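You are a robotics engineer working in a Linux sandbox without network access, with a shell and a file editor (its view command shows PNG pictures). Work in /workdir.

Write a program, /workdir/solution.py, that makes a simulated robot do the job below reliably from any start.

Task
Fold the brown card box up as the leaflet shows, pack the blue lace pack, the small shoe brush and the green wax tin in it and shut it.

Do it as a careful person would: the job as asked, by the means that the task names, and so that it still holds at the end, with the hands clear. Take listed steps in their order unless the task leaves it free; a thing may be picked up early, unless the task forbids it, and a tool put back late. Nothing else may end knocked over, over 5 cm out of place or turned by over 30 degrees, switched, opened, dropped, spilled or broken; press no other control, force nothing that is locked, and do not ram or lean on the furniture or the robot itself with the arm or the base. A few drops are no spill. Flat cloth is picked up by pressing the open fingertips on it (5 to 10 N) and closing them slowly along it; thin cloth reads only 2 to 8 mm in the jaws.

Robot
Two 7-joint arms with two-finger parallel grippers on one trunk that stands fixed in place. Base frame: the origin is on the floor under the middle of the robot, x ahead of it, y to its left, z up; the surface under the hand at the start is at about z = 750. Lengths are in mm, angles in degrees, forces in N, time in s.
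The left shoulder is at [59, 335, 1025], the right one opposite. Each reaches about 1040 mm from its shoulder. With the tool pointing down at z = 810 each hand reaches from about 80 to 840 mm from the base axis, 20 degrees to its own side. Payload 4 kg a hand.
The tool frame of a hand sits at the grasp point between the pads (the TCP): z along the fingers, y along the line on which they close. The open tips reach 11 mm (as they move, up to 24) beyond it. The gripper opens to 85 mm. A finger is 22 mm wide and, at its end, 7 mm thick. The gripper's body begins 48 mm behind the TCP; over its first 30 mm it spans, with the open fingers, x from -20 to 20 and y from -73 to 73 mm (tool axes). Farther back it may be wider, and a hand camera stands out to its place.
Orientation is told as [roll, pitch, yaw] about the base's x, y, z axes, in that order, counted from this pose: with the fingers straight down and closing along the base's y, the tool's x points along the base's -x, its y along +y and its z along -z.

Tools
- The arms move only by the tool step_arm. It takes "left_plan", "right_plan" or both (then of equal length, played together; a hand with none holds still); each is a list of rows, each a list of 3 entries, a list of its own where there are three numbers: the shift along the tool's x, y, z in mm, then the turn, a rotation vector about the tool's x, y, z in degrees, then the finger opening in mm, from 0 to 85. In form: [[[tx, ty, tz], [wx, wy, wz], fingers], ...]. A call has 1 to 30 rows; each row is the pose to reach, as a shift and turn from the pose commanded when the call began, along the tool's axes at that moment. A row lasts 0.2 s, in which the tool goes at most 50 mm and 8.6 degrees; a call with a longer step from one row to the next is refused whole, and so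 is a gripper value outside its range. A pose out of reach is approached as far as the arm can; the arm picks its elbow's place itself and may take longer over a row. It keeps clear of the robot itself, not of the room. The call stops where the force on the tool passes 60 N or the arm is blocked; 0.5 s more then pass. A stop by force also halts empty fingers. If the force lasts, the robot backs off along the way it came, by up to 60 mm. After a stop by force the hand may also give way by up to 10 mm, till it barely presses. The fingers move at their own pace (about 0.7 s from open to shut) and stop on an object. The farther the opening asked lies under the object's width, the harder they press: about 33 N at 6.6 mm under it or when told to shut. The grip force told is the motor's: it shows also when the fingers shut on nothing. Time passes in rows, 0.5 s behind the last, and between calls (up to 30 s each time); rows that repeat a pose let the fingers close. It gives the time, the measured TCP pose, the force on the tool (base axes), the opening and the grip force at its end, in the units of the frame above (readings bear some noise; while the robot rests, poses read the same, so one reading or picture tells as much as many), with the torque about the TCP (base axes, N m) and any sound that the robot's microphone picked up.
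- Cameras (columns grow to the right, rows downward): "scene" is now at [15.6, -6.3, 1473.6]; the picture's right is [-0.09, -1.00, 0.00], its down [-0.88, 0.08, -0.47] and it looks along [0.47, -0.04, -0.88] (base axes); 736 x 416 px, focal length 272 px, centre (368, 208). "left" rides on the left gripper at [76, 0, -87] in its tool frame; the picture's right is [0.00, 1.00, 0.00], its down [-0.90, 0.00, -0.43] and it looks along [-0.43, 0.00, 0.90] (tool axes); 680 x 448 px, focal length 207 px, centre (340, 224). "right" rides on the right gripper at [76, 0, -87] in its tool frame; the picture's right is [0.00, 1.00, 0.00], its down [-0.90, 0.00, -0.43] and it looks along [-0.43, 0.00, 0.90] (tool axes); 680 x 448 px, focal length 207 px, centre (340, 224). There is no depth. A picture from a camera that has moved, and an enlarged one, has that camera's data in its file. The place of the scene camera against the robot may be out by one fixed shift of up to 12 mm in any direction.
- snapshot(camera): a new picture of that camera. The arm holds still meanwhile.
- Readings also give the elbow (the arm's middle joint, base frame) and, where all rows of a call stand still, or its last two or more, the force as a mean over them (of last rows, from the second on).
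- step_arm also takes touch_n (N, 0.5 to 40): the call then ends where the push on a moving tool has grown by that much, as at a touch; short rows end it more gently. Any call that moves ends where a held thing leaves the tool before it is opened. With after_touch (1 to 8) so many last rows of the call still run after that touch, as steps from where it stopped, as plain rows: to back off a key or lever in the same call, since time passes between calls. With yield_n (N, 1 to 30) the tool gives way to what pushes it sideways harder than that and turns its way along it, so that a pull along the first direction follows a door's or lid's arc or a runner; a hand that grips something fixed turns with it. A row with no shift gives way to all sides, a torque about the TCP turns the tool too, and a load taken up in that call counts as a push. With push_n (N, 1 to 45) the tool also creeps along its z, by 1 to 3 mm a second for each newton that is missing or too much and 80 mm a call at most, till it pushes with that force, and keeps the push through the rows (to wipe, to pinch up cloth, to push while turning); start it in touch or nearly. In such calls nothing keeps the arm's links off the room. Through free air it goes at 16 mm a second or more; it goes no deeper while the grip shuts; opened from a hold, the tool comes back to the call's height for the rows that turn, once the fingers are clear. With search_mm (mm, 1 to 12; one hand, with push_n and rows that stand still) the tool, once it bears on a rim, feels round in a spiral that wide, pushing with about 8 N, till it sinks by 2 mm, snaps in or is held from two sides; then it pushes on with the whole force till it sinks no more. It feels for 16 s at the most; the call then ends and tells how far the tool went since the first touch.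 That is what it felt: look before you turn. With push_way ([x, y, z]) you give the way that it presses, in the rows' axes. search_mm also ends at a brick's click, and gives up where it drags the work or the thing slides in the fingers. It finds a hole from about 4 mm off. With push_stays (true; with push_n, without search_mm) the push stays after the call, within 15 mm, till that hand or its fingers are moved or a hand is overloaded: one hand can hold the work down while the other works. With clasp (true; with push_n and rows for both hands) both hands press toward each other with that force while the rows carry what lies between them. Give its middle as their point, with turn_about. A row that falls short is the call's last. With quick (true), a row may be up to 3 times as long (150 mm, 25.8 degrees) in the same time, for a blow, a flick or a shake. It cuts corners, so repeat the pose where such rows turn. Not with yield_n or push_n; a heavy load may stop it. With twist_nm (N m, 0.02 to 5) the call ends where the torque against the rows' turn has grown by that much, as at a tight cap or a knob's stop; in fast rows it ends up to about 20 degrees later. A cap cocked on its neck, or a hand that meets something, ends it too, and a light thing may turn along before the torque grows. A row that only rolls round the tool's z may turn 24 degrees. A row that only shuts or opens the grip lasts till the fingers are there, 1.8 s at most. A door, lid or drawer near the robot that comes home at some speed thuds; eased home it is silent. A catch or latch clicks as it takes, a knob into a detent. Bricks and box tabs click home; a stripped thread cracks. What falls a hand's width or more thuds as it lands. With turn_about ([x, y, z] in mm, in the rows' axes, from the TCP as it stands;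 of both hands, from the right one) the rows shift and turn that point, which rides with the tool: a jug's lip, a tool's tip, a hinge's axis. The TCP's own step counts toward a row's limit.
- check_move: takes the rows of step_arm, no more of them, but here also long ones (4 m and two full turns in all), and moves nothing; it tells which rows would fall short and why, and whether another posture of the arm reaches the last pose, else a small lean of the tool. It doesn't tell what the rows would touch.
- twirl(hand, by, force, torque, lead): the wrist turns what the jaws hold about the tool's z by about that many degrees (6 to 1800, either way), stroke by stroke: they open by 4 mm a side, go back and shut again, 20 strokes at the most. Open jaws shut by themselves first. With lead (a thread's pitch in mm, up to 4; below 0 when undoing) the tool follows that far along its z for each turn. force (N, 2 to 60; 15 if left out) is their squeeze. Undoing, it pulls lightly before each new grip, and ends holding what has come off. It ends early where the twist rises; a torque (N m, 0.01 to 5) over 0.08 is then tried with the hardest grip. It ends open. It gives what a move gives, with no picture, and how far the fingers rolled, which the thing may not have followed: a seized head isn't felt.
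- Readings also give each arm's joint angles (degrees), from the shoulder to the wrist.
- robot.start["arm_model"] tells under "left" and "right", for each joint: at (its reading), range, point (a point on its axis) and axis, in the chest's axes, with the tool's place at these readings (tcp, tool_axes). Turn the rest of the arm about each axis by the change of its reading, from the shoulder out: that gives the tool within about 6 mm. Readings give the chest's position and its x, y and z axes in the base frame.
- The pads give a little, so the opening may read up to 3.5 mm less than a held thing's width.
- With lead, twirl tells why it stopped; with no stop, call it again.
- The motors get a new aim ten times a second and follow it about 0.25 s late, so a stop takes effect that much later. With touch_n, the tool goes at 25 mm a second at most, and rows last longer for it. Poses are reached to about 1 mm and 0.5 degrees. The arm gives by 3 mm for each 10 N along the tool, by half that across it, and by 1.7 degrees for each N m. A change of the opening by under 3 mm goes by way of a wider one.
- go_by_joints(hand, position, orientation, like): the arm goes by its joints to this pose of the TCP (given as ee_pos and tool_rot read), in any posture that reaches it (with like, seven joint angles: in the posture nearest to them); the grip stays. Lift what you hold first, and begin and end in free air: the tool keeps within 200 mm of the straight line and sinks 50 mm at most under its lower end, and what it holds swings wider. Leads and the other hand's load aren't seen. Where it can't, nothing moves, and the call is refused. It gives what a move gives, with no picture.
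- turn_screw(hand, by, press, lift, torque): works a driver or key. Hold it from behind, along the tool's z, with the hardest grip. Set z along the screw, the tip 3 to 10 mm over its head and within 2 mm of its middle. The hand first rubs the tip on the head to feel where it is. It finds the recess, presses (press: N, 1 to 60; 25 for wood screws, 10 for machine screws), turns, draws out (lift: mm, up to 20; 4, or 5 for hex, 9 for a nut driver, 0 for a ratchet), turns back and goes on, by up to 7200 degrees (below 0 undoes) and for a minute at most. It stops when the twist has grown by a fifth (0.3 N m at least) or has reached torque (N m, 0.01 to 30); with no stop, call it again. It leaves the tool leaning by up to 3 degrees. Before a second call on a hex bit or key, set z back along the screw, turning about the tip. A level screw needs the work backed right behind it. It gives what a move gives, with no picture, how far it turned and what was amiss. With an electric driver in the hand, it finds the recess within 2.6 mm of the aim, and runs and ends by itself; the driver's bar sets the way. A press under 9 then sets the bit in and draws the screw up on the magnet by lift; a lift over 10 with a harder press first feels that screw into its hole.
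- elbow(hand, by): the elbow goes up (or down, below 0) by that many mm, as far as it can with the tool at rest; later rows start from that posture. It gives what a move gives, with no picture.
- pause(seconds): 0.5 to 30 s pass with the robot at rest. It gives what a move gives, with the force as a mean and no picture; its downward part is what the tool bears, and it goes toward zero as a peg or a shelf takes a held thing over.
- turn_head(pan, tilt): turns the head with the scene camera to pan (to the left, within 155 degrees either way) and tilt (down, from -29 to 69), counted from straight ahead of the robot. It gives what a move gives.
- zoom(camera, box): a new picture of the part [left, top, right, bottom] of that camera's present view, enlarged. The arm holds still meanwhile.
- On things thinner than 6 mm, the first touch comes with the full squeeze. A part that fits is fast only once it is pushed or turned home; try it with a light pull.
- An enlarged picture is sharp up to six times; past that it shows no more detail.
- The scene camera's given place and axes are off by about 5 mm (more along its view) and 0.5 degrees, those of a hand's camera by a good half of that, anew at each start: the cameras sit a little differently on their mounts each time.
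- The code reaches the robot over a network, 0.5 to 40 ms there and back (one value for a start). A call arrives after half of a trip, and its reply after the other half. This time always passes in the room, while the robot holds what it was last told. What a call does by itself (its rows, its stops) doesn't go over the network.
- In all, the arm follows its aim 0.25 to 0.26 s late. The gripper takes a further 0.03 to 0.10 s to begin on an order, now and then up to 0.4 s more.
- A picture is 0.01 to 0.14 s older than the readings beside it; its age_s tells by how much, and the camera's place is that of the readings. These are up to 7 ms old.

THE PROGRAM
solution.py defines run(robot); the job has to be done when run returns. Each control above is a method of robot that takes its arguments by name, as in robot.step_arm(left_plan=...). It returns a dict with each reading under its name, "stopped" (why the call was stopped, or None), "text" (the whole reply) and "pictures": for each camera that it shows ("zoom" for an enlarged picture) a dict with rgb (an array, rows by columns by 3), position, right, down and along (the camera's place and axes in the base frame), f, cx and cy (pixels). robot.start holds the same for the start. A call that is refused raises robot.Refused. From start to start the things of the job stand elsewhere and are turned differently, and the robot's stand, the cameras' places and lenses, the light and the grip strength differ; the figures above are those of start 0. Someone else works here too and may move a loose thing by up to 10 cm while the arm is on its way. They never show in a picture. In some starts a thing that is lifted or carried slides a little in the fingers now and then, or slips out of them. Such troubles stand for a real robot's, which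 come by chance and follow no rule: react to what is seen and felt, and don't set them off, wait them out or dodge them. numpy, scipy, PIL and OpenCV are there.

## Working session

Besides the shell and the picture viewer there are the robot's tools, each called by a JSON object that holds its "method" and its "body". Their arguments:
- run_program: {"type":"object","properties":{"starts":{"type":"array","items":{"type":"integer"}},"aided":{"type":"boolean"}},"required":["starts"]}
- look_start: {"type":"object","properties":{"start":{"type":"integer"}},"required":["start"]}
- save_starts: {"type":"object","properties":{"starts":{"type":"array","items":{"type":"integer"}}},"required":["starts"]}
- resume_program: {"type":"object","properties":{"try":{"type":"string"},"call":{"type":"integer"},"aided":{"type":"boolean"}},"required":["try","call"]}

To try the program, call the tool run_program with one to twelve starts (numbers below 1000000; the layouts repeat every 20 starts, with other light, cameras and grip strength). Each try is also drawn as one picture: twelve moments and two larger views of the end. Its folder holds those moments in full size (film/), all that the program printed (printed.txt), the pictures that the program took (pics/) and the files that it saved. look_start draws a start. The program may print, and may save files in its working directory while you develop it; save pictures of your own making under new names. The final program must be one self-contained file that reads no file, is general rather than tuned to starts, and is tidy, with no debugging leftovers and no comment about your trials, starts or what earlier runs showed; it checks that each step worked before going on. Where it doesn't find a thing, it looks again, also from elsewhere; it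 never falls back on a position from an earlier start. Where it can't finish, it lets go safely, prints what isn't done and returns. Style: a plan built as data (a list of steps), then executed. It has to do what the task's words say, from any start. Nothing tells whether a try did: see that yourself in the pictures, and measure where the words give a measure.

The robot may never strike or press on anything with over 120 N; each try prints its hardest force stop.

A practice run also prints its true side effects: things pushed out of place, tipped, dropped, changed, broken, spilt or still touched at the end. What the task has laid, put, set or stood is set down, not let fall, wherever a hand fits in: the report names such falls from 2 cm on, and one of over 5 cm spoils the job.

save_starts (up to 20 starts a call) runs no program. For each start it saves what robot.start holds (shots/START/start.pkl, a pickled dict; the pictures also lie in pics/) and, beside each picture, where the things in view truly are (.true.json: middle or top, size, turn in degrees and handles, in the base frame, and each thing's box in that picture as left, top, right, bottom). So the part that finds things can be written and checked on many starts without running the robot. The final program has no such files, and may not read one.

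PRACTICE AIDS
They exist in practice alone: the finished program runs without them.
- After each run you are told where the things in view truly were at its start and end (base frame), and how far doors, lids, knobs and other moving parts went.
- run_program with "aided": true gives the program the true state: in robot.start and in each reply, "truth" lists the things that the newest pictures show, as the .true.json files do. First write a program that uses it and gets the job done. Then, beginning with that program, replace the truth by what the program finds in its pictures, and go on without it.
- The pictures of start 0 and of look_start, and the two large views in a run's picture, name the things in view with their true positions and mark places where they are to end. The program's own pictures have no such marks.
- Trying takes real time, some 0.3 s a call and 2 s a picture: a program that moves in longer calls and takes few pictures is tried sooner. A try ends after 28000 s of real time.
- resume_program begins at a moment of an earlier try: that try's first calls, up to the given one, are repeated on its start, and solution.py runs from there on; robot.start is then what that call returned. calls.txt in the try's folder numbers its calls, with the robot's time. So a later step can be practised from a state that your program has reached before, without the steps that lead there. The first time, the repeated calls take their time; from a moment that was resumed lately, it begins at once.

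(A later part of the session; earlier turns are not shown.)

```bash
cd /workdir/dev; cat src/a_geom.py src/b_sight.py
```

```text
"""Folds the card box, packs the three things in it and shuts it.

Millimetres and degrees throughout. Hand poses are written in the box's frame: its origin is on
the table under the middle of the box's floor, a points to the far side, b to the front wall.
"""
import math
import re
from collections import namedtuple

import cv2
import numpy as np
from scipy.ndimage import map_coordinates
from scipy.optimize import least_squares
from scipy.spatial.transform import Rotation

TABLE = 750.0
HANDS = ('left', 'right')
FAR, NEAR = 1, -1
FRONT, BACK = 1, -1


class Trouble(Exception):
    """A step did not go as it should."""


# ---------------------------------------------------------------------------------- geometry

def vec(*values):
    return np.array(values, float)


def unit(v):
    v = np.asarray(v, float)
    return v / np.linalg.norm(v)


def cos_sin(angle):
    return math.cos(math.radians(angle)), math.sin(math.radians(angle))


def wrap(angle, period=360):
    return (angle + period / 2) % period - period / 2


def turned(axis, angle):
    x, y, z = unit(axis)
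    c, s = cos_sin(angle)
    cross = np.array([[0, -z, y], [z, 0, -x], [-y, x, 0]])
    return np.eye(3) + s * cross + (1 - c) * cross @ cross


X, Y, UP = np.eye(3)


class Place(namedtuple('Place', 'x y yaw')):
    """A place and heading on the table."""

    @property
    def axes(self):
        return turned(UP, self.yaw)

    def to_base(self, points):
        return np.asarray(points, float) @ self.axes.T + (self.x, self.y, TABLE)

    def from_base(self, points):
        return (np.asarray(points, float) - (self.x, self.y, TABLE)) @ self.axes

    def distance(self, other):
        return math.hypot(self.x - other.x, self.y - other.y)

    def turn_to(self, other):
        return wrap(other.yaw - self.yaw)

    def sees(self, other):
        """Another place, in this one's frame."""
        return Place(*self.from_base((other.x, other.y, 0))[:2], self.turn_to(other))

    def toward(self, other, share):
        return Place(self.x + share * (other.x - self.x), self.y + share * (other.y - self.y),
                     self.yaw + share * self.turn_to(other))


# ---------------------------------------------------------------------------------- the blank

CARD = 3.0
Panel = namedtuple('Panel', 'parent outward crease outline')
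SIDE = {FAR: 'far side', NEAR: 'near side'}
WING = {FAR: 'far wing', NEAR: 'near wing'}
EAR = {(FAR, FRONT): 'far front ear', (NEAR, FRONT): 'near front ear',
       (FAR, BACK): 'far back ear', (NEAR, BACK): 'near back ear'}


def blank_panels():
    """Each panel's parent, the way it lies from it, its crease's offset and its flat outline."""
    def whole(half):
        return np.array(half + [(-a, b) for a, b in reversed(half)], float)

    panels = {
        'floor': Panel(None, None, 0, whole([(86.5, -76.5), (86.5, 76.5)])),
        'front wall': Panel('floor', Y, 76.5, whole([(88, 76.5), (88, 124.2)])),
        'wall top': Panel('front wall', Y, 124.2, whole([(84, 124.2), (84, 131.6)])),
        'inner wall': Panel('wall top', Y, 131.6, whole(
            [(83.6, 131.6), (81, 179), (65, 179), (63, 182), (33, 182), (31, 179)])),
        'back wall': Panel('floor', -Y, 76.5, whole([(86, -76.5), (86, -124.2)])),
        'lid': Panel('back wall', -Y, 124.2, whole([(82.5, -124.2), (82.5, -267.3)])),
        'flap': Panel('lid', -Y, 267.3, whole([(77, -267.3), (65.5, -306.5)])),
    }
    for s in (FAR, NEAR):
        mirror = vec(s, 1)
        panels[SIDE[s]] = Panel('floor', s * X, 86.5, mirror * [
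            (86.5, -74), (134.5, -74), (134.5, 74), (86.5, 74)])
        panels[EAR[s, FRONT]] = Panel(SIDE[s], Y, 74, mirror * [
            (90, 74), (133, 74), (133, 115), (123, 134.5), (90, 134.5)])
        panels[EAR[s, BACK]] = Panel(SIDE[s], -Y, 74, mirror * [
            (89.3, -74), (132.5, -74), (132.5, -108.5), (122.3, -127.7), (89.3, -127.7)])
        panels[WING[s]] = Panel('lid', s * X, 82.5, mirror * [
            (82.5, -130), (97, -137), (107, -147), (115, -160), (122, -174), (122, -245),
            (82.5, -260)])
    return panels


PANELS = blank_panels()
FLAT = {name: 0.0 for name in PANELS if name != 'floor'}


def fold_up(angles):
    """The turn and shift that take each panel from the flat blank to its folded place."""
    frames = {'floor': (np.eye(3), np.zeros(3))}
    for name, angle in ((name, angles[name]) for name in FLAT):
        panel = PANELS[name]
        axes, shift = frames[panel.parent]
        turn = turned((panel.outward[1], -panel.outward[0], 0), angle)
        pivot = panel.outward * panel.crease + UP * CARD / 2
        frames[name] = axes @ turn, shift + axes @ (pivot - turn @ pivot)
    return frames


def at_height(points, height):
    return np.column_stack([points, np.full(len(points), float(height))])


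def along_outline(outline, spacing, margin):
    """Points spread over an outline's edges, and the edges' directions there."""
    points, ways = [], []
    for start, end in zip(outline, np.roll(outline, -1, axis=0)):
        length = np.linalg.norm(end - start)
        way = (end - start) / length
        for d in np.arange(margin, length - margin + 0.01, spacing):
            points.append(start + d * way)
            ways.append(way)
    return np.array(points), np.array(ways)


RIMS = {name: along_outline(panel.outline, 4.0, 3.0) for name, panel in PANELS.items()}


def cut_edges(name):
    """The points of a panel's rim that lie on no crease."""
    points = RIMS[name][0]
    creases = [panel for other, panel in PANELS.items()
               if panel.parent and name in (other, panel.parent)]
    return points[np.all([np.abs(points @ panel.outward[:2] - panel.crease) > 1
                          for panel in creases], 0)]


CUT_EDGES = {name: cut_edges(name) for name in FLAT}


def slabs(place, angles, names=PANELS):
    """The corners of both faces of each panel, in the base frame."""
    frames = fold_up(angles)
    for name in names:
        axes, shift = frames[name]
        yield [place.to_base(at_height(PANELS[name].outline, z) @ axes.T + shift)
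               for z in (0, CARD)]


# ---------------------------------------------------------------------------------- pictures

CARD_TINT = (0.41, 0.14)
WHITE_TINT = (0.22, -0.16)


class View:
    """A picture whose colours are measured against the green of the table."""

    def __init__(self, picture, camera):
        self.camera = camera
        self.place = np.asarray(picture['position'], float)
        self.axes = np.column_stack([picture['right'], picture['down'], picture['along']])
        self.focal = picture['f']
        self.centre = vec(picture['cx'], picture['cy']) - 0.5
        rgb = cv2.GaussianBlur(np.asarray(picture['rgb'], np.float32), (0, 0), 0.6) + 1
        self.shape = rgb.shape[:2]
        red, green, blue = np.moveaxis(rgb, -1, 0)
        redness, yellowness = np.log(red / green), np.log(green / blue)
        greenish = (redness < -0.1) & (yellowness > 0.04) & (green > 25)
        if camera.green is None and greenish.mean() > 0.02:
            camera.green = np.median(redness[greenish]), np.median(yellowness[greenish])
        table_red, table_yellow = camera.green or (-0.22, 0.16)
        self.red, self.yellow = redness - table_red, yellowness - table_yellow
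        self.light = np.log(green)
        self.lit = green > 14
        self.table = self.lit & (np.hypot(self.red, self.yellow) < 0.14)
        self.card = self.lit & (np.hypot(self.red - CARD_TINT[0],
                                         self.yellow - CARD_TINT[1]) < 0.17)
        self.white = self.lit & (np.hypot(self.red - WHITE_TINT[0],
                                          self.yellow - WHITE_TINT[1]) < 0.13)
        self.warmth = red - green * math.exp(table_red + CARD_TINT[0] / 2)

    def eye(self, mount=None):
        """The camera's true place and axes."""
        mount = self.camera.mount if mount is None else mount
        tilt = Rotation.from_rotvec(np.radians(mount[3:])).as_matrix()
        return self.place + self.axes @ mount[:3], self.axes @ tilt

    def project(self, points, mount=None):
        place, axes = self.eye(mount)
        local = (np.asarray(points, float) - place) @ axes
        return self.centre + self.focal * local[..., :2] / np.maximum(local[..., 2:], 1)

    def sample(self, layer, pixels, outside=0.0):
        return map_coordinates(layer.astype(np.float32, copy=False),
                               [pixels[..., 1], pixels[..., 0]], order=1, cval=outside)

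    def mm_per_pixel(self, point):
        return np.linalg.norm(np.asarray(point) - self.place) / self.focal

    def dark_lines(self, scale):
        """Where thin dark lines, as the card's cut edges are, run beside card."""
        disc = cv2.getStructuringElement(cv2.MORPH_ELLIPSE, (2 * round(3.5 / scale) + 1,) * 2)
        depth = cv2.morphologyEx(self.light, cv2.MORPH_BLACKHAT, disc)
        beside_card = cv2.dilate(self.card.astype(np.uint8), disc)
        lines = np.clip(3 * depth - 0.3, 0, 1) * beside_card * (self.red > CARD_TINT[0] / 2)
        return cv2.GaussianBlur(lines, (0, 0), 1.2 / scale)

    def onto_plane(self, points, height):
        """Where points seem to lie on a level plane."""
        place = self.eye()[0]
        share = (TABLE + height - place[2]) / (points[..., 2:] - place[2])
        return (place + share * (points - place))[..., :2]

    def plan(self, layer, corner, size, cell, height, outside=0.0):
        """A layer seen from above on a level plane; rows go along y and columns along x."""
        x, y = np.meshgrid(corner[0] + cell * np.arange(size[0]),
                           corner[1] + cell * np.arange(size[1]))
        pixels = self.project(np.stack([x, y, np.full_like(x, TABLE + height, float)], -1))
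        return self.sample(layer, pixels, outside)


class Camera:
    """What is learnt about one camera: the error of its mount and its colour cast."""

    def __init__(self, slack):
        self.slack = np.repeat(slack, 3)
        self.mount = np.zeros(6)
        self.green = None


def silhouette(shape, solids, to_pixels):
    mask = np.zeros(shape, np.uint8)
    for faces in solids:
        corners = np.clip(to_pixels(np.vstack(faces)), -5000, 5000)
        hull = cv2.convexHull(np.round(corners * 16).astype(np.int32))
        cv2.fillConvexPoly(mask, hull, 1, cv2.LINE_8, 4)
    return mask


# ---------------------------------------------------------------------------------- the box

def search_box(view, angles, guess, reach, turns):
    """The place within reach of the guess where the box's shape best covers the card seen."""
    cell, half = 4.0, 430
    evidence = cv2.GaussianBlur(view.card.astype(np.float32) - view.table, (0, 0),
                                0.5 * cell / view.mm_per_pixel(guess.to_base((0, 0, 0))))
    centre = vec(guess.x, guess.y)
    cells = int(2 * half / cell)
    size = cells + int(2 * reach / cell)
    ground = view.plan(evidence, centre - half - reach, (size, size), cell, CARD)
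    best = (-np.inf, guess)
    for yaw in guess.yaw + np.asarray(turns, float):
        shape = silhouette((cells, cells), slabs(guess._replace(yaw=yaw), angles),
                           lambda p: (view.onto_plane(p, CARD) - centre + half) / cell)
        halo = cv2.dilate(shape, np.ones((9, 9), np.uint8))
        template = 2 * shape.astype(np.float32) - halo
        scores = cv2.matchTemplate(ground, template, cv2.TM_CCORR) / shape.sum()
        _, score, _, cell_at = cv2.minMaxLoc(scores)
        if score > best[0]:
            best = score, Place(*(centre - reach + cell * np.array(cell_at)), yaw)
    return best[1]


def rim_points(marks, place, angles):
    """Base-frame places of points that ride on panels, given as {panel: flat points}."""
    frames = fold_up(angles)
    return place.to_base(np.vstack([points @ frames[name][0].T + frames[name][1]
                                    for name, points in marks.items()]))


def outline_marks(view, place, angles):
    """Points on the rims that bound the box in the picture, with their outward normals.

    A cut edge shows as part of the card only where it faces up into the light.
    """
    shape = silhouette(view.shape, slabs(place, angles), view.project)
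    eye = place.from_base(view.eye()[0])
    gap = 2 + CARD / view.mm_per_pixel(place.to_base((0, 0, 0)))
    marks, normals = {}, []
    for name, (axes, shift) in fold_up(angles).items():
        points, ways = RIMS[name]
        middle = np.append(points.mean(0), 0)
        sight = eye - axes @ middle - shift
        cut = ways[:, ::-1] * (1, -1)
        cut = at_height(cut * np.sign(((points - middle[:2]) * cut).sum(1))[:, None], 0) @ axes.T
        lit = (cut[:, 2] > 0.4) & (cut @ sight > 0)
        rim = np.column_stack([points, CARD * (lit != (sight @ axes[:, 2] > 0))])
        pixels, ahead, inside = (view.project(place.to_base(flat @ axes.T + shift))
                                 for flat in (rim, rim + at_height(ways, 0), middle))
        normal = (ahead - pixels)[:, ::-1] * (1, -1)
        normal /= np.linalg.norm(normal, axis=1)[:, None] + 1e-9
        depth = ((pixels - inside) * normal).sum(1)
        normal *= np.sign(depth)[:, None]
        bare = np.all([view.sample(shape, pixels + d * normal, 1) < 0.5
                       for d in (gap, gap + 3)], 0) & (np.abs(depth) > 2.5)
        marks[name] = rim[bare]
        normals.append(normal[bare])
    return marks, np.vstack(normals)


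def find_edges(view, pixels, normals, reach, gap):
    """How far out along each normal the card's face ends with the table behind; else nan."""
    behind = 2 * round(gap)
    steps = np.arange(-reach - 3, reach + behind / 2 + 2.01, 0.5)
    line = pixels[:, None] + steps[:, None] * normals[:, None]
    warmth = view.sample(view.warmth, line)
    card, table = (view.sample(layer, line) > 0.5 for layer in (view.card, view.table))
    k = np.arange(6, len(steps) - behind - 3)
    level = 0.36 * np.maximum(warmth[:, k - 4], warmth[:, k - 6])
    before, after = warmth[:, k] - level, warmth[:, k + 1] - level
    edge = (before > 0) & (after <= 0) & card[:, k - 4] & table[:, k + behind + 3]
    spots = steps[k] + 0.5 * before / np.maximum(before - after, 1e-6)
    nearest = np.argmin(np.where(edge, np.abs(steps[k]), np.inf), axis=1)
    return np.where(edge.any(1), spots[np.arange(len(pixels)), nearest], np.nan)


def agreement(view, place, angles):
    """Near 1 if there is card just inside the box's outline and table just outside, else less."""
    shape = silhouette(view.shape, slabs(place, angles), view.project)
    margin = max(1.5, 3 / view.mm_per_pixel(place.to_base((0, 0, 0))))
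    fitting = misfitting = 0.0
    for side, expected, other in ((shape, view.card, view.table),
                                  (1 - shape, view.table, view.card)):
        depth = cv2.distanceTransform(side, cv2.DIST_L2, 3)
        band = (depth > margin) & (depth <= 2 * margin + 1)
        fitting += expected[band].sum() / max(band.sum(), 1)
        misfitting += other[band].sum() / max(band.sum(), 1)
    return (fitting - misfitting) / max(fitting + misfitting, 0.9)


Fit = namedtuple('Fit', 'agreement place angles')


def fit_box(views, place, angles, free=(), cameras=(), reaches=(14, 7, 3, 2)):
    """Draws the box's outline onto the edges seen.

    Besides the place, the angles of the free panels and the mounts of the given cameras are
    adjusted.
    """
    start = np.concatenate([place, [angles[name] for name in free],
                            np.zeros(len(views) + 6 * len(cameras))])
    slack = np.concatenate([(30, 30, 10), np.full(len(free), 6.0), np.full(len(views), 0.3),
                            *[camera.slack for camera in cameras]])
    cuts = np.cumsum([3, len(free), len(views)])

    def unpack(values):
        spot, folds, blooms, mounts = np.split(values, cuts)
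        return (Place(*spot), {**angles, **dict(zip(free, folds))}, blooms,
                dict(zip(cameras, mounts.reshape(-1, 6))))

    def misfit(values, sightings):
        spot, folds, blooms, mounts = unpack(values)
        parts = [((view.project(rim_points(marks, spot, folds), mounts.get(view.camera)) - edges)
                  * normals).sum(1) + bloom
                 for view, bloom, (marks, normals, edges) in zip(views, blooms, sightings)]
        return np.concatenate(parts + [(values - start) / slack])

    values = np.concatenate([start[:cuts[-1]], *[camera.mount for camera in cameras]])
    for reach in reaches:
        spot, folds, _, _ = unpack(values)
        sightings = []
        for view in views:
            scale = view.mm_per_pixel(spot.to_base((0, 0, 0)))
            marks, normals = outline_marks(view, spot, folds)
            pixels = view.project(rim_points(marks, spot, folds))
            offsets = find_edges(view, pixels, normals, max(2, round(reach / scale)),
                                 2 + CARD / scale)
            hit = np.isfinite(offsets)
            keep = np.split(hit, np.cumsum([len(points) for points in marks.values()]))
            sightings.append(({name: marks[name][k] for name, k in zip(marks, keep)},
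                              normals[hit], (pixels + offsets[:, None] * normals)[hit]))
        values = least_squares(misfit, values, args=(sightings,), loss='cauchy', max_nfev=8,
                               f_scale=max(0.7, reach / 4), x_scale=slack).x
        for camera, mount in unpack(values)[3].items():
            camera.mount = mount
    spot, folds, _, _ = unpack(values)
    return Fit(min(agreement(view, spot, folds) for view in views), spot, folds)


def with_fold(angles, name, angle):
    """The angles with one crease set; the back wall rises and sinks along with the lid."""
    if name == 'lid':
        angles = {**angles, 'back wall': np.interp(angle, (3, 23, 60, 90), (39, 63, 88, 90))}
    return {**angles, name: float(angle)}


def read_fold(view, place, angles, name, candidates, unknown=()):
    """Sets the crease to the angle that best explains the card and the dark cut edges seen."""
    scale = view.mm_per_pixel(place.to_base((0, 0, 0)))
    evidence = view.card - 2.0 * view.table - 1.5 * view.white
    known = [part for part in PANELS if part not in unknown]
    moving = [name]
    for part in known:
        if PANELS[part].parent in moving:
            moving.append(part)
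    marks = {part: at_height(CUT_EDGES[part], CARD / 2) for part in moving}
    cuts = view.dark_lines(scale)

    def score(trial):
        shape = silhouette(view.shape, slabs(place, trial, known), view.project)
        edges = rim_points(marks, place, trial)
        on_cuts = view.sample(cuts, view.project(edges[edges[:, 2] > TABLE + 8]))
        return evidence[shape > 0].sum() * scale ** 2 + 30 * on_cuts.sum()

    return max((with_fold(angles, name, angle) for angle in candidates), key=score)


def read_box(view, place, angles, ranges):
    """Fits the box from a guess of its place, and reads creases within their ranges of angles."""
    for _ in range(2):
        for k, (name, (low, high)) in enumerate(ranges.items()):
            angles = read_fold(view, place, angles, name, range(low, high + 1, 2),
                               list(ranges)[k + 1:])
        free = [name for name, bent in (('back wall', 10), ('lid', 10), ('flap', 20))
                if angles[name] > bent]
        fit = fit_box([view], place, angles, free)
        place, angles = fit.place, fit.angles
    return fit


# ---------------------------------------------------------------------------------- the things

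Item = namedtuple('Item', 'name length width height sure spot')
LACES = Item('blue lace pack', 80, 40, 19, 0.35, Place(-26, 22, 0))
BRUSH = Item('small shoe brush', 85, 28, 21, 0.7, Place(-24, -34, 0))
TIN = Item('green wax tin', 52, 52, 20, 0.2, Place(44, 0, 0))
ITEMS = (LACES, BRUSH, TIN)


def footprint(item, margin=0.0):
    """Points round an item that lies along x."""
    half = vec(item.length, item.width) / 2 + margin
    if item is TIN:
        return half * [cos_sin(angle) for angle in range(0, 360, 30)]
    return half * [(1, -1), (1, 0), (1, 1), (0, 1), (-1, 1), (-1, 0), (-1, -1), (0, -1)]


def plan_round(view, layers, low, high, cell, margin, height):
    """Plans of the layers that cover the area between two corners, and a margin of cells."""
    blur = 0.4 * cell / view.mm_per_pixel((*np.add(low, high) / 2, TABLE))
    size = np.subtract(high, low) // cell + 2 * margin + 1
    return [view.plan(cv2.GaussianBlur(layer.astype(np.float32), (0, 0), blur),
                      np.subtract(low, margin * cell), size, cell, height) for layer in layers]


def mean_under(plan, mask):
    return cv2.matchTemplate(plan, (mask / mask.sum()).astype(np.float32), cv2.TM_CCORR)


def find_bar(view, item, layer, height, low, high):
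    """Where the layer is strong over the item's rectangle and weak on each side of it."""
    cell, margin = 2.0, 30
    alike, bare = plan_round(view, (layer, view.table | view.card), low, high, cell, margin, height)
    y, x = cell * np.mgrid[-margin:margin + 1, -margin:margin + 1]

    def best_at(yaw):
        c, s = cos_sin(yaw)
        along, across = c * x + s * y, c * y - s * x
        past_end, past_side = np.abs(along) - item.length / 2, np.abs(across) - item.width / 2
        beyond, ends = np.maximum(past_end, past_side), past_end > past_side
        border = np.clip((6 - np.abs(beyond - 7)) / cell, 0, 1)
        around = np.array([mean_under(alike, border * side) for side in (
            ends & (along > 0), ends & (along < 0), ~ends & (across > 0), ~ends & (across < 0))])
        inside = mean_under(alike, np.clip(0.5 - beyond / cell, 0, 1))
        scores = ((inside - (around.max(0) + around.mean(0)) / 2)
                  * np.minimum(2.5 * mean_under(bare, border), 1))
        _, score, _, cell_at = cv2.minMaxLoc(scores)
        return score, Place(*(low + cell * np.array(cell_at)), yaw)

    rough = max(map(best_at, range(-90, 90, 12)))[1]
    return max(map(best_at, rough.yaw + np.arange(-8, 8.1, 2)))


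def find_ring(view, height, low, high):
    """Where the tin's pale ring, with green round it, is whole."""
    cell, margin, radius = 1.0, 27, 20.7
    green = view.lit & (view.red < 0.2) & (view.yellow > -0.2)
    light, green = plan_round(view, (view.light, green), low, high, cell, margin, height)
    lines = cv2.morphologyEx(light, cv2.MORPH_TOPHAT, np.ones((7, 7)))
    lines = np.clip(4 * lines - 0.2, 0, 1)
    y, x = cell * np.mgrid[-margin:margin + 1, -margin:margin + 1]
    off = np.hypot(x, y) - radius
    sector = np.degrees(np.arctan2(y, x)) // 45 % 8
    arcs = np.sort([mean_under(lines, np.clip(1.5 - np.abs(off), 0, 1) * (sector == k))
                    for k in range(8)], axis=0)
    rim = (off > 3) & (off < 5.5)
    scores = (arcs[1:5].mean(0) - mean_under(lines, rim)) * mean_under(green, rim)
    _, score, _, cell_at = cv2.minMaxLoc(scores)
    return score, Place(*(low + cell * np.array(cell_at)), 0.0)


def find_item(view, item, ground, low, high):
    """How sure the item is seen between two corners, lying at that height, and its place."""
    top = ground + item.height
    if item is TIN:
        return find_ring(view, top, low, high)
    if item is LACES:
        blue = (view.yellow < -0.38) & (view.red < 0.05)
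        return find_bar(view, item, blue, top - item.height / 2, low, high)
    usual = np.percentile(view.warmth[view.card], 90) if view.card.any() else 1.0
    wood = np.clip(view.warmth / usual, 0, 1.5) * (view.red > 0.25)
    return find_bar(view, item, wood, top - 4, low, high)


def leaflet_foot(view):
    """Points on the table where the white leaflet, or the wall behind, begins."""
    cell, corner = 4.0, vec(400, -360)
    white = view.white & (view.light > np.median(view.light[view.table]))
    ground = view.plan(white, corner, (125, 160), cell, 0) > 0.5
    solid = cv2.morphologyEx(ground.astype(np.uint8), cv2.MORPH_CLOSE, np.ones((3, 3)))
    solid = cv2.morphologyEx(solid, cv2.MORPH_OPEN, np.ones((5, 9)))
    solid[:, -1] = 1
    return corner + cell * np.column_stack([solid.argmax(1), np.arange(len(solid))])
```

```bash
cd /workdir/dev; cat src/c_arms.py src/d_job.py
```

```text
# ---------------------------------------------------------------------------------- the arms

DOWN = np.diag([-1.0, 1.0, -1.0])
SHUT_TIP = vec(0, 0, 24.2)
ROOM = Place(0.0, 0.0, 0.0)


class Pose(namedtuple('Pose', 'point axes width')):
    """The place and axes of a hand's grasp point, and its opening."""

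    @property
    def tip(self):
        return self.point + self.axes @ SHUT_TIP

    def opened(self, width):
        return self._replace(width=width)

    def shifted(self, a=0.0, b=0.0, z=0.0):
        return self._replace(point=self.point + (a, b, z))

    def backed(self, distance):
        return self._replace(point=self.point - distance * self.axes[:, 2])

    def swung(self, axis, angle, pivot):
        turn = turned(axis, angle)
        return Pose(pivot + turn @ (self.point - pivot), turn @ self.axes, self.width)

    def in_base(self, place):
        return Pose(place.to_base(self.point), place.axes @ self.axes, self.width)

    def in_frame(self, place):
        return Pose(place.from_base(self.point), place.axes.T @ self.axes, self.width)

    def turn_to(self, other):
        return Rotation.from_matrix(self.axes.T @ other.axes).as_rotvec()

    def toward(self, other, share):
        axes = self.axes @ Rotation.from_rotvec(share * self.turn_to(other)).as_matrix()
        return pose(self.tip + share * (other.tip - self.tip), axes, other.width)


def pose(point, axes, width=0.0, at=SHUT_TIP):
    """The pose that puts a point of the hand, the shut fingertips by default, at that point."""
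    return Pose(vec(*point) - axes @ vec(*at), axes, width)


def leaning(yaw=0, lean=0, toward=0):
    """Axes of a hand that is turned by yaw and whose body leans toward that bearing."""
    c, s = cos_sin(toward)
    return turned((-s, c, 0), lean) @ turned(UP, yaw) @ DOWN


def pointing(fingers, camera_side):
    z = unit(fingers)
    x = unit(camera_side - z * (camera_side @ z))
    return np.column_stack([x, np.cross(z, x), z])


def fingertip(width, x=0.0, y=0.0):
    """A point level with the fingers' ends, which draw back as they open."""
    return x, y, math.sqrt(57.5 ** 2 - (width / 2 - 5.5) ** 2) - 33


FINGER_END = np.array([(x, y, 0) for x in (-11, 11) for y in (-6.5, 6.5)]
                      + [(x, y, -8) for x in (-7, 7) for y in (-13, 13)], float)


def bearing_on(point, normal, axes, gap=0.0):
    """The pose in which the shut fingers bear on the face through a point."""
    return pose(point + normal * (gap - (FINGER_END @ axes.T @ normal).min()), axes)


class Arms:
    """Moves the hands and keeps track of what they were told, hold and hear."""

    def __init__(self, robot):
        self.robot = robot
        self.reading = robot.start
        self.aim = {hand: self.measured(hand) for hand in HANDS}
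        self.least_width = {}
        self.clicks = 0

    def call(self, name, **arguments):
        try:
            reply = getattr(self.robot, name)(**arguments)
        except self.robot.Refused as refusal:
            raise Trouble(f'{name} was refused: {refusal}') from refusal
        if 'left_ee_pos' in reply:
            self.reading = reply
        if reply.get('stopped'):
            self.aim = {hand: self.measured(hand).opened(self.aim[hand].width) for hand in HANDS}
        for sounds in re.findall(r'heard: (.*)', reply.get('text', '')):
            self.clicks += sounds.count('click')
        return reply

    def measured(self, hand):
        turn = Rotation.from_euler('xyz', self.reading[f'{hand}_tool_rot'], degrees=True)
        return Pose(vec(*self.reading[f'{hand}_ee_pos']), turn.as_matrix() @ DOWN,
                    float(np.clip(self.width(hand), 0, 85)))

    def width(self, hand):
        return self.reading[f'{hand}_width']

    def force(self, hand):
        return vec(*self.reading[f'{hand}_wrist_force'])

    def pause(self, seconds):
        stop = self.call('pause', seconds=seconds)['stopped']
        if stop:
            raise Trouble(stop)

    def spread(self, ways, step, turn):
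        """Rows that take the hands through their ways in step with each other."""
        rows, last = [], self.aim
        for k in range(max(map(len, ways.values()))):
            goal = {hand: way[min(k, len(way) - 1)] for hand, way in ways.items()}
            count = max(1, *(math.ceil(max(
                np.linalg.norm(goal[hand].point - last[hand].point) / step,
                np.degrees(np.linalg.norm(last[hand].turn_to(goal[hand]))) / turn) - 1e-6)
                for hand in goal))
            rows += [{hand: last[hand].toward(goal[hand], n / count) for hand in goal}
                     for n in range(1, count + 1)]
            last = goal
        return rows

    def play(self, rows, **options):
        plans = {}
        for hand in rows[0]:
            aim = self.aim[hand]
            plans[f'{hand}_plan'] = [
                [((row[hand].point - aim.point) @ aim.axes).tolist(),
                 np.degrees(aim.turn_to(row[hand])).tolist(), float(row[hand].width)]
                for row in rows]
        stop = self.call('step_arm', **plans, **options)['stopped']
        for hand, last in rows[-1].items():
            self.aim[hand] = self.aim[hand].opened(last.width) if stop else last
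        return stop

    def go(self, place, left=None, right=None, step=35, turn=8, rest=0, touch=None):
        """Leads the hands through poses given in a place's frame; tells if a touch ended it."""
        ways = {hand: [p.in_base(place) for p in (way if isinstance(way, list) else [way])]
                for hand, way in zip(HANDS, (left, right)) if way is not None}
        rows = self.spread(ways, step, turn)
        rows += rows[-1:] * rest
        while rows:
            told = dict(self.aim)
            stop = self.play(rows[:30], **({'touch_n': touch} if touch else {}))
            self.check_grips(stop or '')
            if not stop:
                rows = rows[30:]
            elif 'left the tool' in stop:
                done = int(re.search(r'row (\d+)', stop).group(1))
                rows = [{**told, **row} for row in rows[min(max(done - 1, 1), len(rows) - 1):]]
                rows = self.spread({hand: [row[hand] for row in rows] for hand in HANDS},
                                   step, turn)
            elif touch and 'changed' in stop:
                return True
            else:
                raise Trouble(stop)
        for hand in ways:
            short = np.linalg.norm(self.measured(hand).point - self.aim[hand].point)
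            if short > 14 and np.linalg.norm(self.force(hand)) < 10:
                self.settle(hand)
                raise Trouble(f'the {hand} hand fell {short:.0f} mm short')
        return False

    def check_grips(self, stop):
        for hand, least in self.least_width.items():
            if self.width(hand) < least or ('left the tool' in stop and f'{hand} hand' in stop):
                raise Trouble(f'the {hand} hand lost its hold')

    def settle(self, hand):
        """In free air, takes the hand's measured pose as the one that later moves start from."""
        if np.linalg.norm(self.force(hand)) < 3:
            self.aim[hand] = self.measured(hand).opened(self.aim[hand].width)

    def swing(self, hand, goal, joints):
        """Goes by the joints to a base-frame pose, in the posture nearest to these angles."""
        orientation = Rotation.from_matrix(goal.axes @ DOWN).as_euler('xyz', degrees=True)
        stop = self.call('go_by_joints', hand=hand, position=goal.point.tolist(),
                         orientation=orientation.tolist(), like=list(joints))['stopped']
        if stop:
            raise Trouble(stop)
        self.aim[hand] = goal.opened(self.aim[hand].width)


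class Eyes:
    """Takes pictures."""

    def __init__(self, arms):
        self.arms = arms
        self.cameras = {'scene': Camera((9, 0.5)), 'left': Camera((2.5, 0.3)),
                        'right': Camera((2.5, 0.3))}
        self.overview = None

    def snapshot(self, name):
        return View(self.arms.call('snapshot', camera=name)['pictures'][name], self.cameras[name])

    def face_table(self):
        self.arms.call('turn_head', pan=0, tilt=62)
        self.overview = self.snapshot('scene')

    def zoom(self, points, margin):
        """An enlarged scene picture of these points and a margin round them."""
        pixels = self.overview.project(points)
        full = vec(*self.overview.shape[::-1])
        low, high = pixels.min(0), pixels.max(0)
        room = 2 * margin / self.overview.mm_per_pixel(np.mean(points, axis=0))
        size = full * min(1, ((high - low + room) / full).max())
        corner = np.clip((low + high - size) / 2, 0, full - size)
        box = [int(round(edge)) for edge in (*corner, *(corner + size))]
        picture = self.arms.call('zoom', camera='scene', box=box)['pictures']['zoom']
        return View(picture, self.cameras['scene'])

    def zoom_on_box(self, place, folds, margin=25):
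        return self.zoom(np.vstack([np.vstack(faces) for faces in slabs(place, folds)]), margin)


# ---------------------------------------------------------------------------------- the job

Stance = namedtuple('Stance', 'hand waiting joints')
LEFT_FOR_SIDES = Stance('left', pose((0, 240, 170), leaning(20, 15, 90)),
                        (0, 25, -15, 95, 0, 60, 140))
LEFT_FOR_WALLS = Stance('left', pose((0, 240, 170), leaning(180, 15, 90)),
                        (32, 24, 15, 103, -15, 52, -8))
LEFT_FOR_LID = Stance('left', pose((0, 150, 170), leaning(180, 30, 90)),
                      (10, 24, 0, 114, -60, 48, 30))
RIGHT_FOR_SIDES = Stance('right', pose((0, -220, 260), leaning(-90, 15, 270)),
                         (-50, 20, -45, 95, 0, 72, 100))
RIGHT_FOR_LID = Stance('right', pose((0, -290, 245), leaning(180, 40, 270)),
                       (-45, 40, -40, 95, 30, 60, -20))
TABLE_AREA = vec(160, -60), vec(760, 470)
FLOOR_AREA = vec(*[(a, b, 0) for a in (-65, 65) for b in (-60, 60)])


class Job:
    """The robot, and what is known of the box and of the things round it."""

    def __init__(self, robot):
        self.arms = Arms(robot)
        self.eyes = Eyes(self.arms)
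        self.box = None
        self.folds = dict(FLAT)
        self.loose = {}
        self.leaflet = None
        self.stances = {}
        self.holds = {}

    # ------------------------------------------------------------------------------ moving

    def go(self, **ways):
        """Moves the hands through poses given in the box's frame."""
        return self.arms.go(self.box, **ways)

    def aimed(self, hand):
        return self.arms.aim[hand].in_frame(self.box)

    def go_gently(self, force, **ways):
        """Moves the hands slowly, and gives up if they are resisted with that force."""
        if self.go(**ways, touch=force):
            raise Trouble('the card is caught')

    def hover(self, hand, way):
        """Moves a hand through free air and lets it come to rest."""
        self.go(**{hand: way}, step=45, rest=1)
        self.arms.settle(hand)

    def park(self, *hands):
        for hand in hands:
            self.release(hand)
        ways = {hand: self.stances[hand].waiting for hand in hands}
        if any(np.linalg.norm(way.point - self.aimed(hand).point) > 20
               for hand, way in ways.items()):
            self.go(**ways, step=45)
            for hand in hands:
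                self.arms.settle(hand)

    def take_stance(self, stance):
        """Brings an arm into the posture from which it works in the steps that follow."""
        if self.stances[stance.hand] is not stance:
            self.park(stance.hand)
            self.arms.swing(stance.hand, stance.waiting.in_base(self.box), stance.joints)
            self.stances[stance.hand] = stance

    def hold(self, hand, name, way_out, least_width=None):
        """Notes that a hand holds the box, and how it gets away from there."""
        self.holds[hand] = name, way_out
        if least_width is not None:
            self.arms.least_width[hand] = least_width

    def holding(self, hand):
        return self.holds.get(hand, (None,))[0]

    def release(self, hand):
        self.arms.least_width.pop(hand, None)
        if hand in self.holds:
            self.holds.pop(hand)[1](self, hand)

    def let_go(self):
        """From anywhere: the hands open a little, draw back along their fingers and park."""
        self.arms.least_width.clear()
        self.holds.clear()
        for hand in self.stances:
            self.arms.settle(hand)
            now = self.arms.measured(hand).in_frame(ROOM)
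            if now.tip[2] < 165:
                loose = now.opened(min(85, now.width + 10))
                self.arms.go(ROOM, **{hand: [loose, loose, loose.backed(15)]}, step=8)
                self.arms.go(ROOM, **{hand: [loose.backed(70), loose.backed(70).shifted(z=50)]})
        if self.box:
            self.park(*self.stances)

    # ------------------------------------------------------------------------------ looking

    def look(self, ranges=None):
        """Finds the box again, and reads the creases for which a range of angles is given."""
        def fit_from(place):
            view = self.eyes.zoom_on_box(place, self.folds)
            return read_box(view, place, self.folds, ranges or {})

        fit = fit_from(self.box)
        if fit.agreement < 0.85:
            view = self.eyes.zoom_on_box(self.box, self.folds, margin=140)
            found = search_box(view, fit.angles, self.box, 140, range(-45, 46, 3))
            fit = max(fit, fit_from(found), key=lambda fit: fit.agreement)
        if fit.agreement < 0.6:
            raise Trouble('the box is not to be seen')
        self.box, self.folds = fit.place, fit.angles

    def expect(self, least, *names):
        """Complains of any of these creases that stands at less than that angle."""
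        for name in names:
            if self.folds[name] < least:
                raise Trouble(f'the {name} stands at only {self.folds[name]:.0f} degrees')

    def see_loose_things(self):
        """Notes where the things that are still on the table lie."""
        view = self.eyes.zoom(at_height(np.array(TABLE_AREA), TABLE), 30)
        sightings = {item: find_item(view, item, 0, *TABLE_AREA) for item in ITEMS}
        self.loose = {item: place for item, (score, place) in sightings.items()
                      if score > item.sure and not in_box(self.box, place)}

    def see_packed(self, *items):
        """The places, in the box's frame, of those of these things that are seen in the box."""
        floor = self.box.to_base(FLOOR_AREA)
        view = self.eyes.zoom(floor, 60)
        sightings = {item: find_item(view, item, CARD, floor.min(0)[:2], floor.max(0)[:2])
                     for item in items}
        return {item: self.box.sees(place) for item, (score, place) in sightings.items()
                if score > 0.3 and in_box(self.box, place)}

    # ------------------------------------------------------------------------------ room to work

    def loose_points(self, but=None):
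        return [point for item, place in self.loose.items() if item is not but
                for point in place.to_base(at_height(footprint(item), 0))]

    def leaflet_at(self, low, high):
        """How far ahead the leaflet begins between these two y."""
        x, y = self.leaflet.T
        return x[(y > low) & (y < high)].min(initial=900)

    def work_place(self, ahead, beside, y_range=(-195, -120), x_most=430, yaw=0):
        """A place for the box that leaves this much room to the leaflet and the loose things."""
        nearest = min((point[1] for point in self.loose_points()), default=np.inf)
        y = float(np.clip(nearest - beside, *y_range))
        return Place(min(x_most, self.leaflet_at(y - 250, y + 130) - ahead), y, yaw)

    def clearest_path(self, goal):
        """Places through which the box gets to the goal with most room round it."""
        obstacles = np.vstack([at_height(self.leaflet[::3], TABLE), *self.loose_points()])
        corners = np.vstack([faces[0] for faces in slabs(ROOM, self.folds)])
        outline = cv2.convexHull(corners[:, :2].astype(np.float32))

        def room(path):
            places = [start.toward(end, share) for start, end in zip([self.box] + path, path)
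                      for share in np.linspace(0.2, 1, 5)]
            return min(25, *(-cv2.pointPolygonTest(outline, (float(a), float(b)), True)
                             for place in places for a, b, _ in place.from_base(obstacles)))

        middle = self.box.toward(goal, 0.5)
        return max([[goal], [self.box._replace(yaw=goal.yaw), goal],
                    [goal._replace(yaw=self.box.yaw), goal],
                    [middle._replace(x=middle.x - 50, y=middle.y - 30), goal]], key=room)


def in_box(box, place):
    return bool(np.all(np.abs(box.sees(place)[:2]) < (80, 70)))
```

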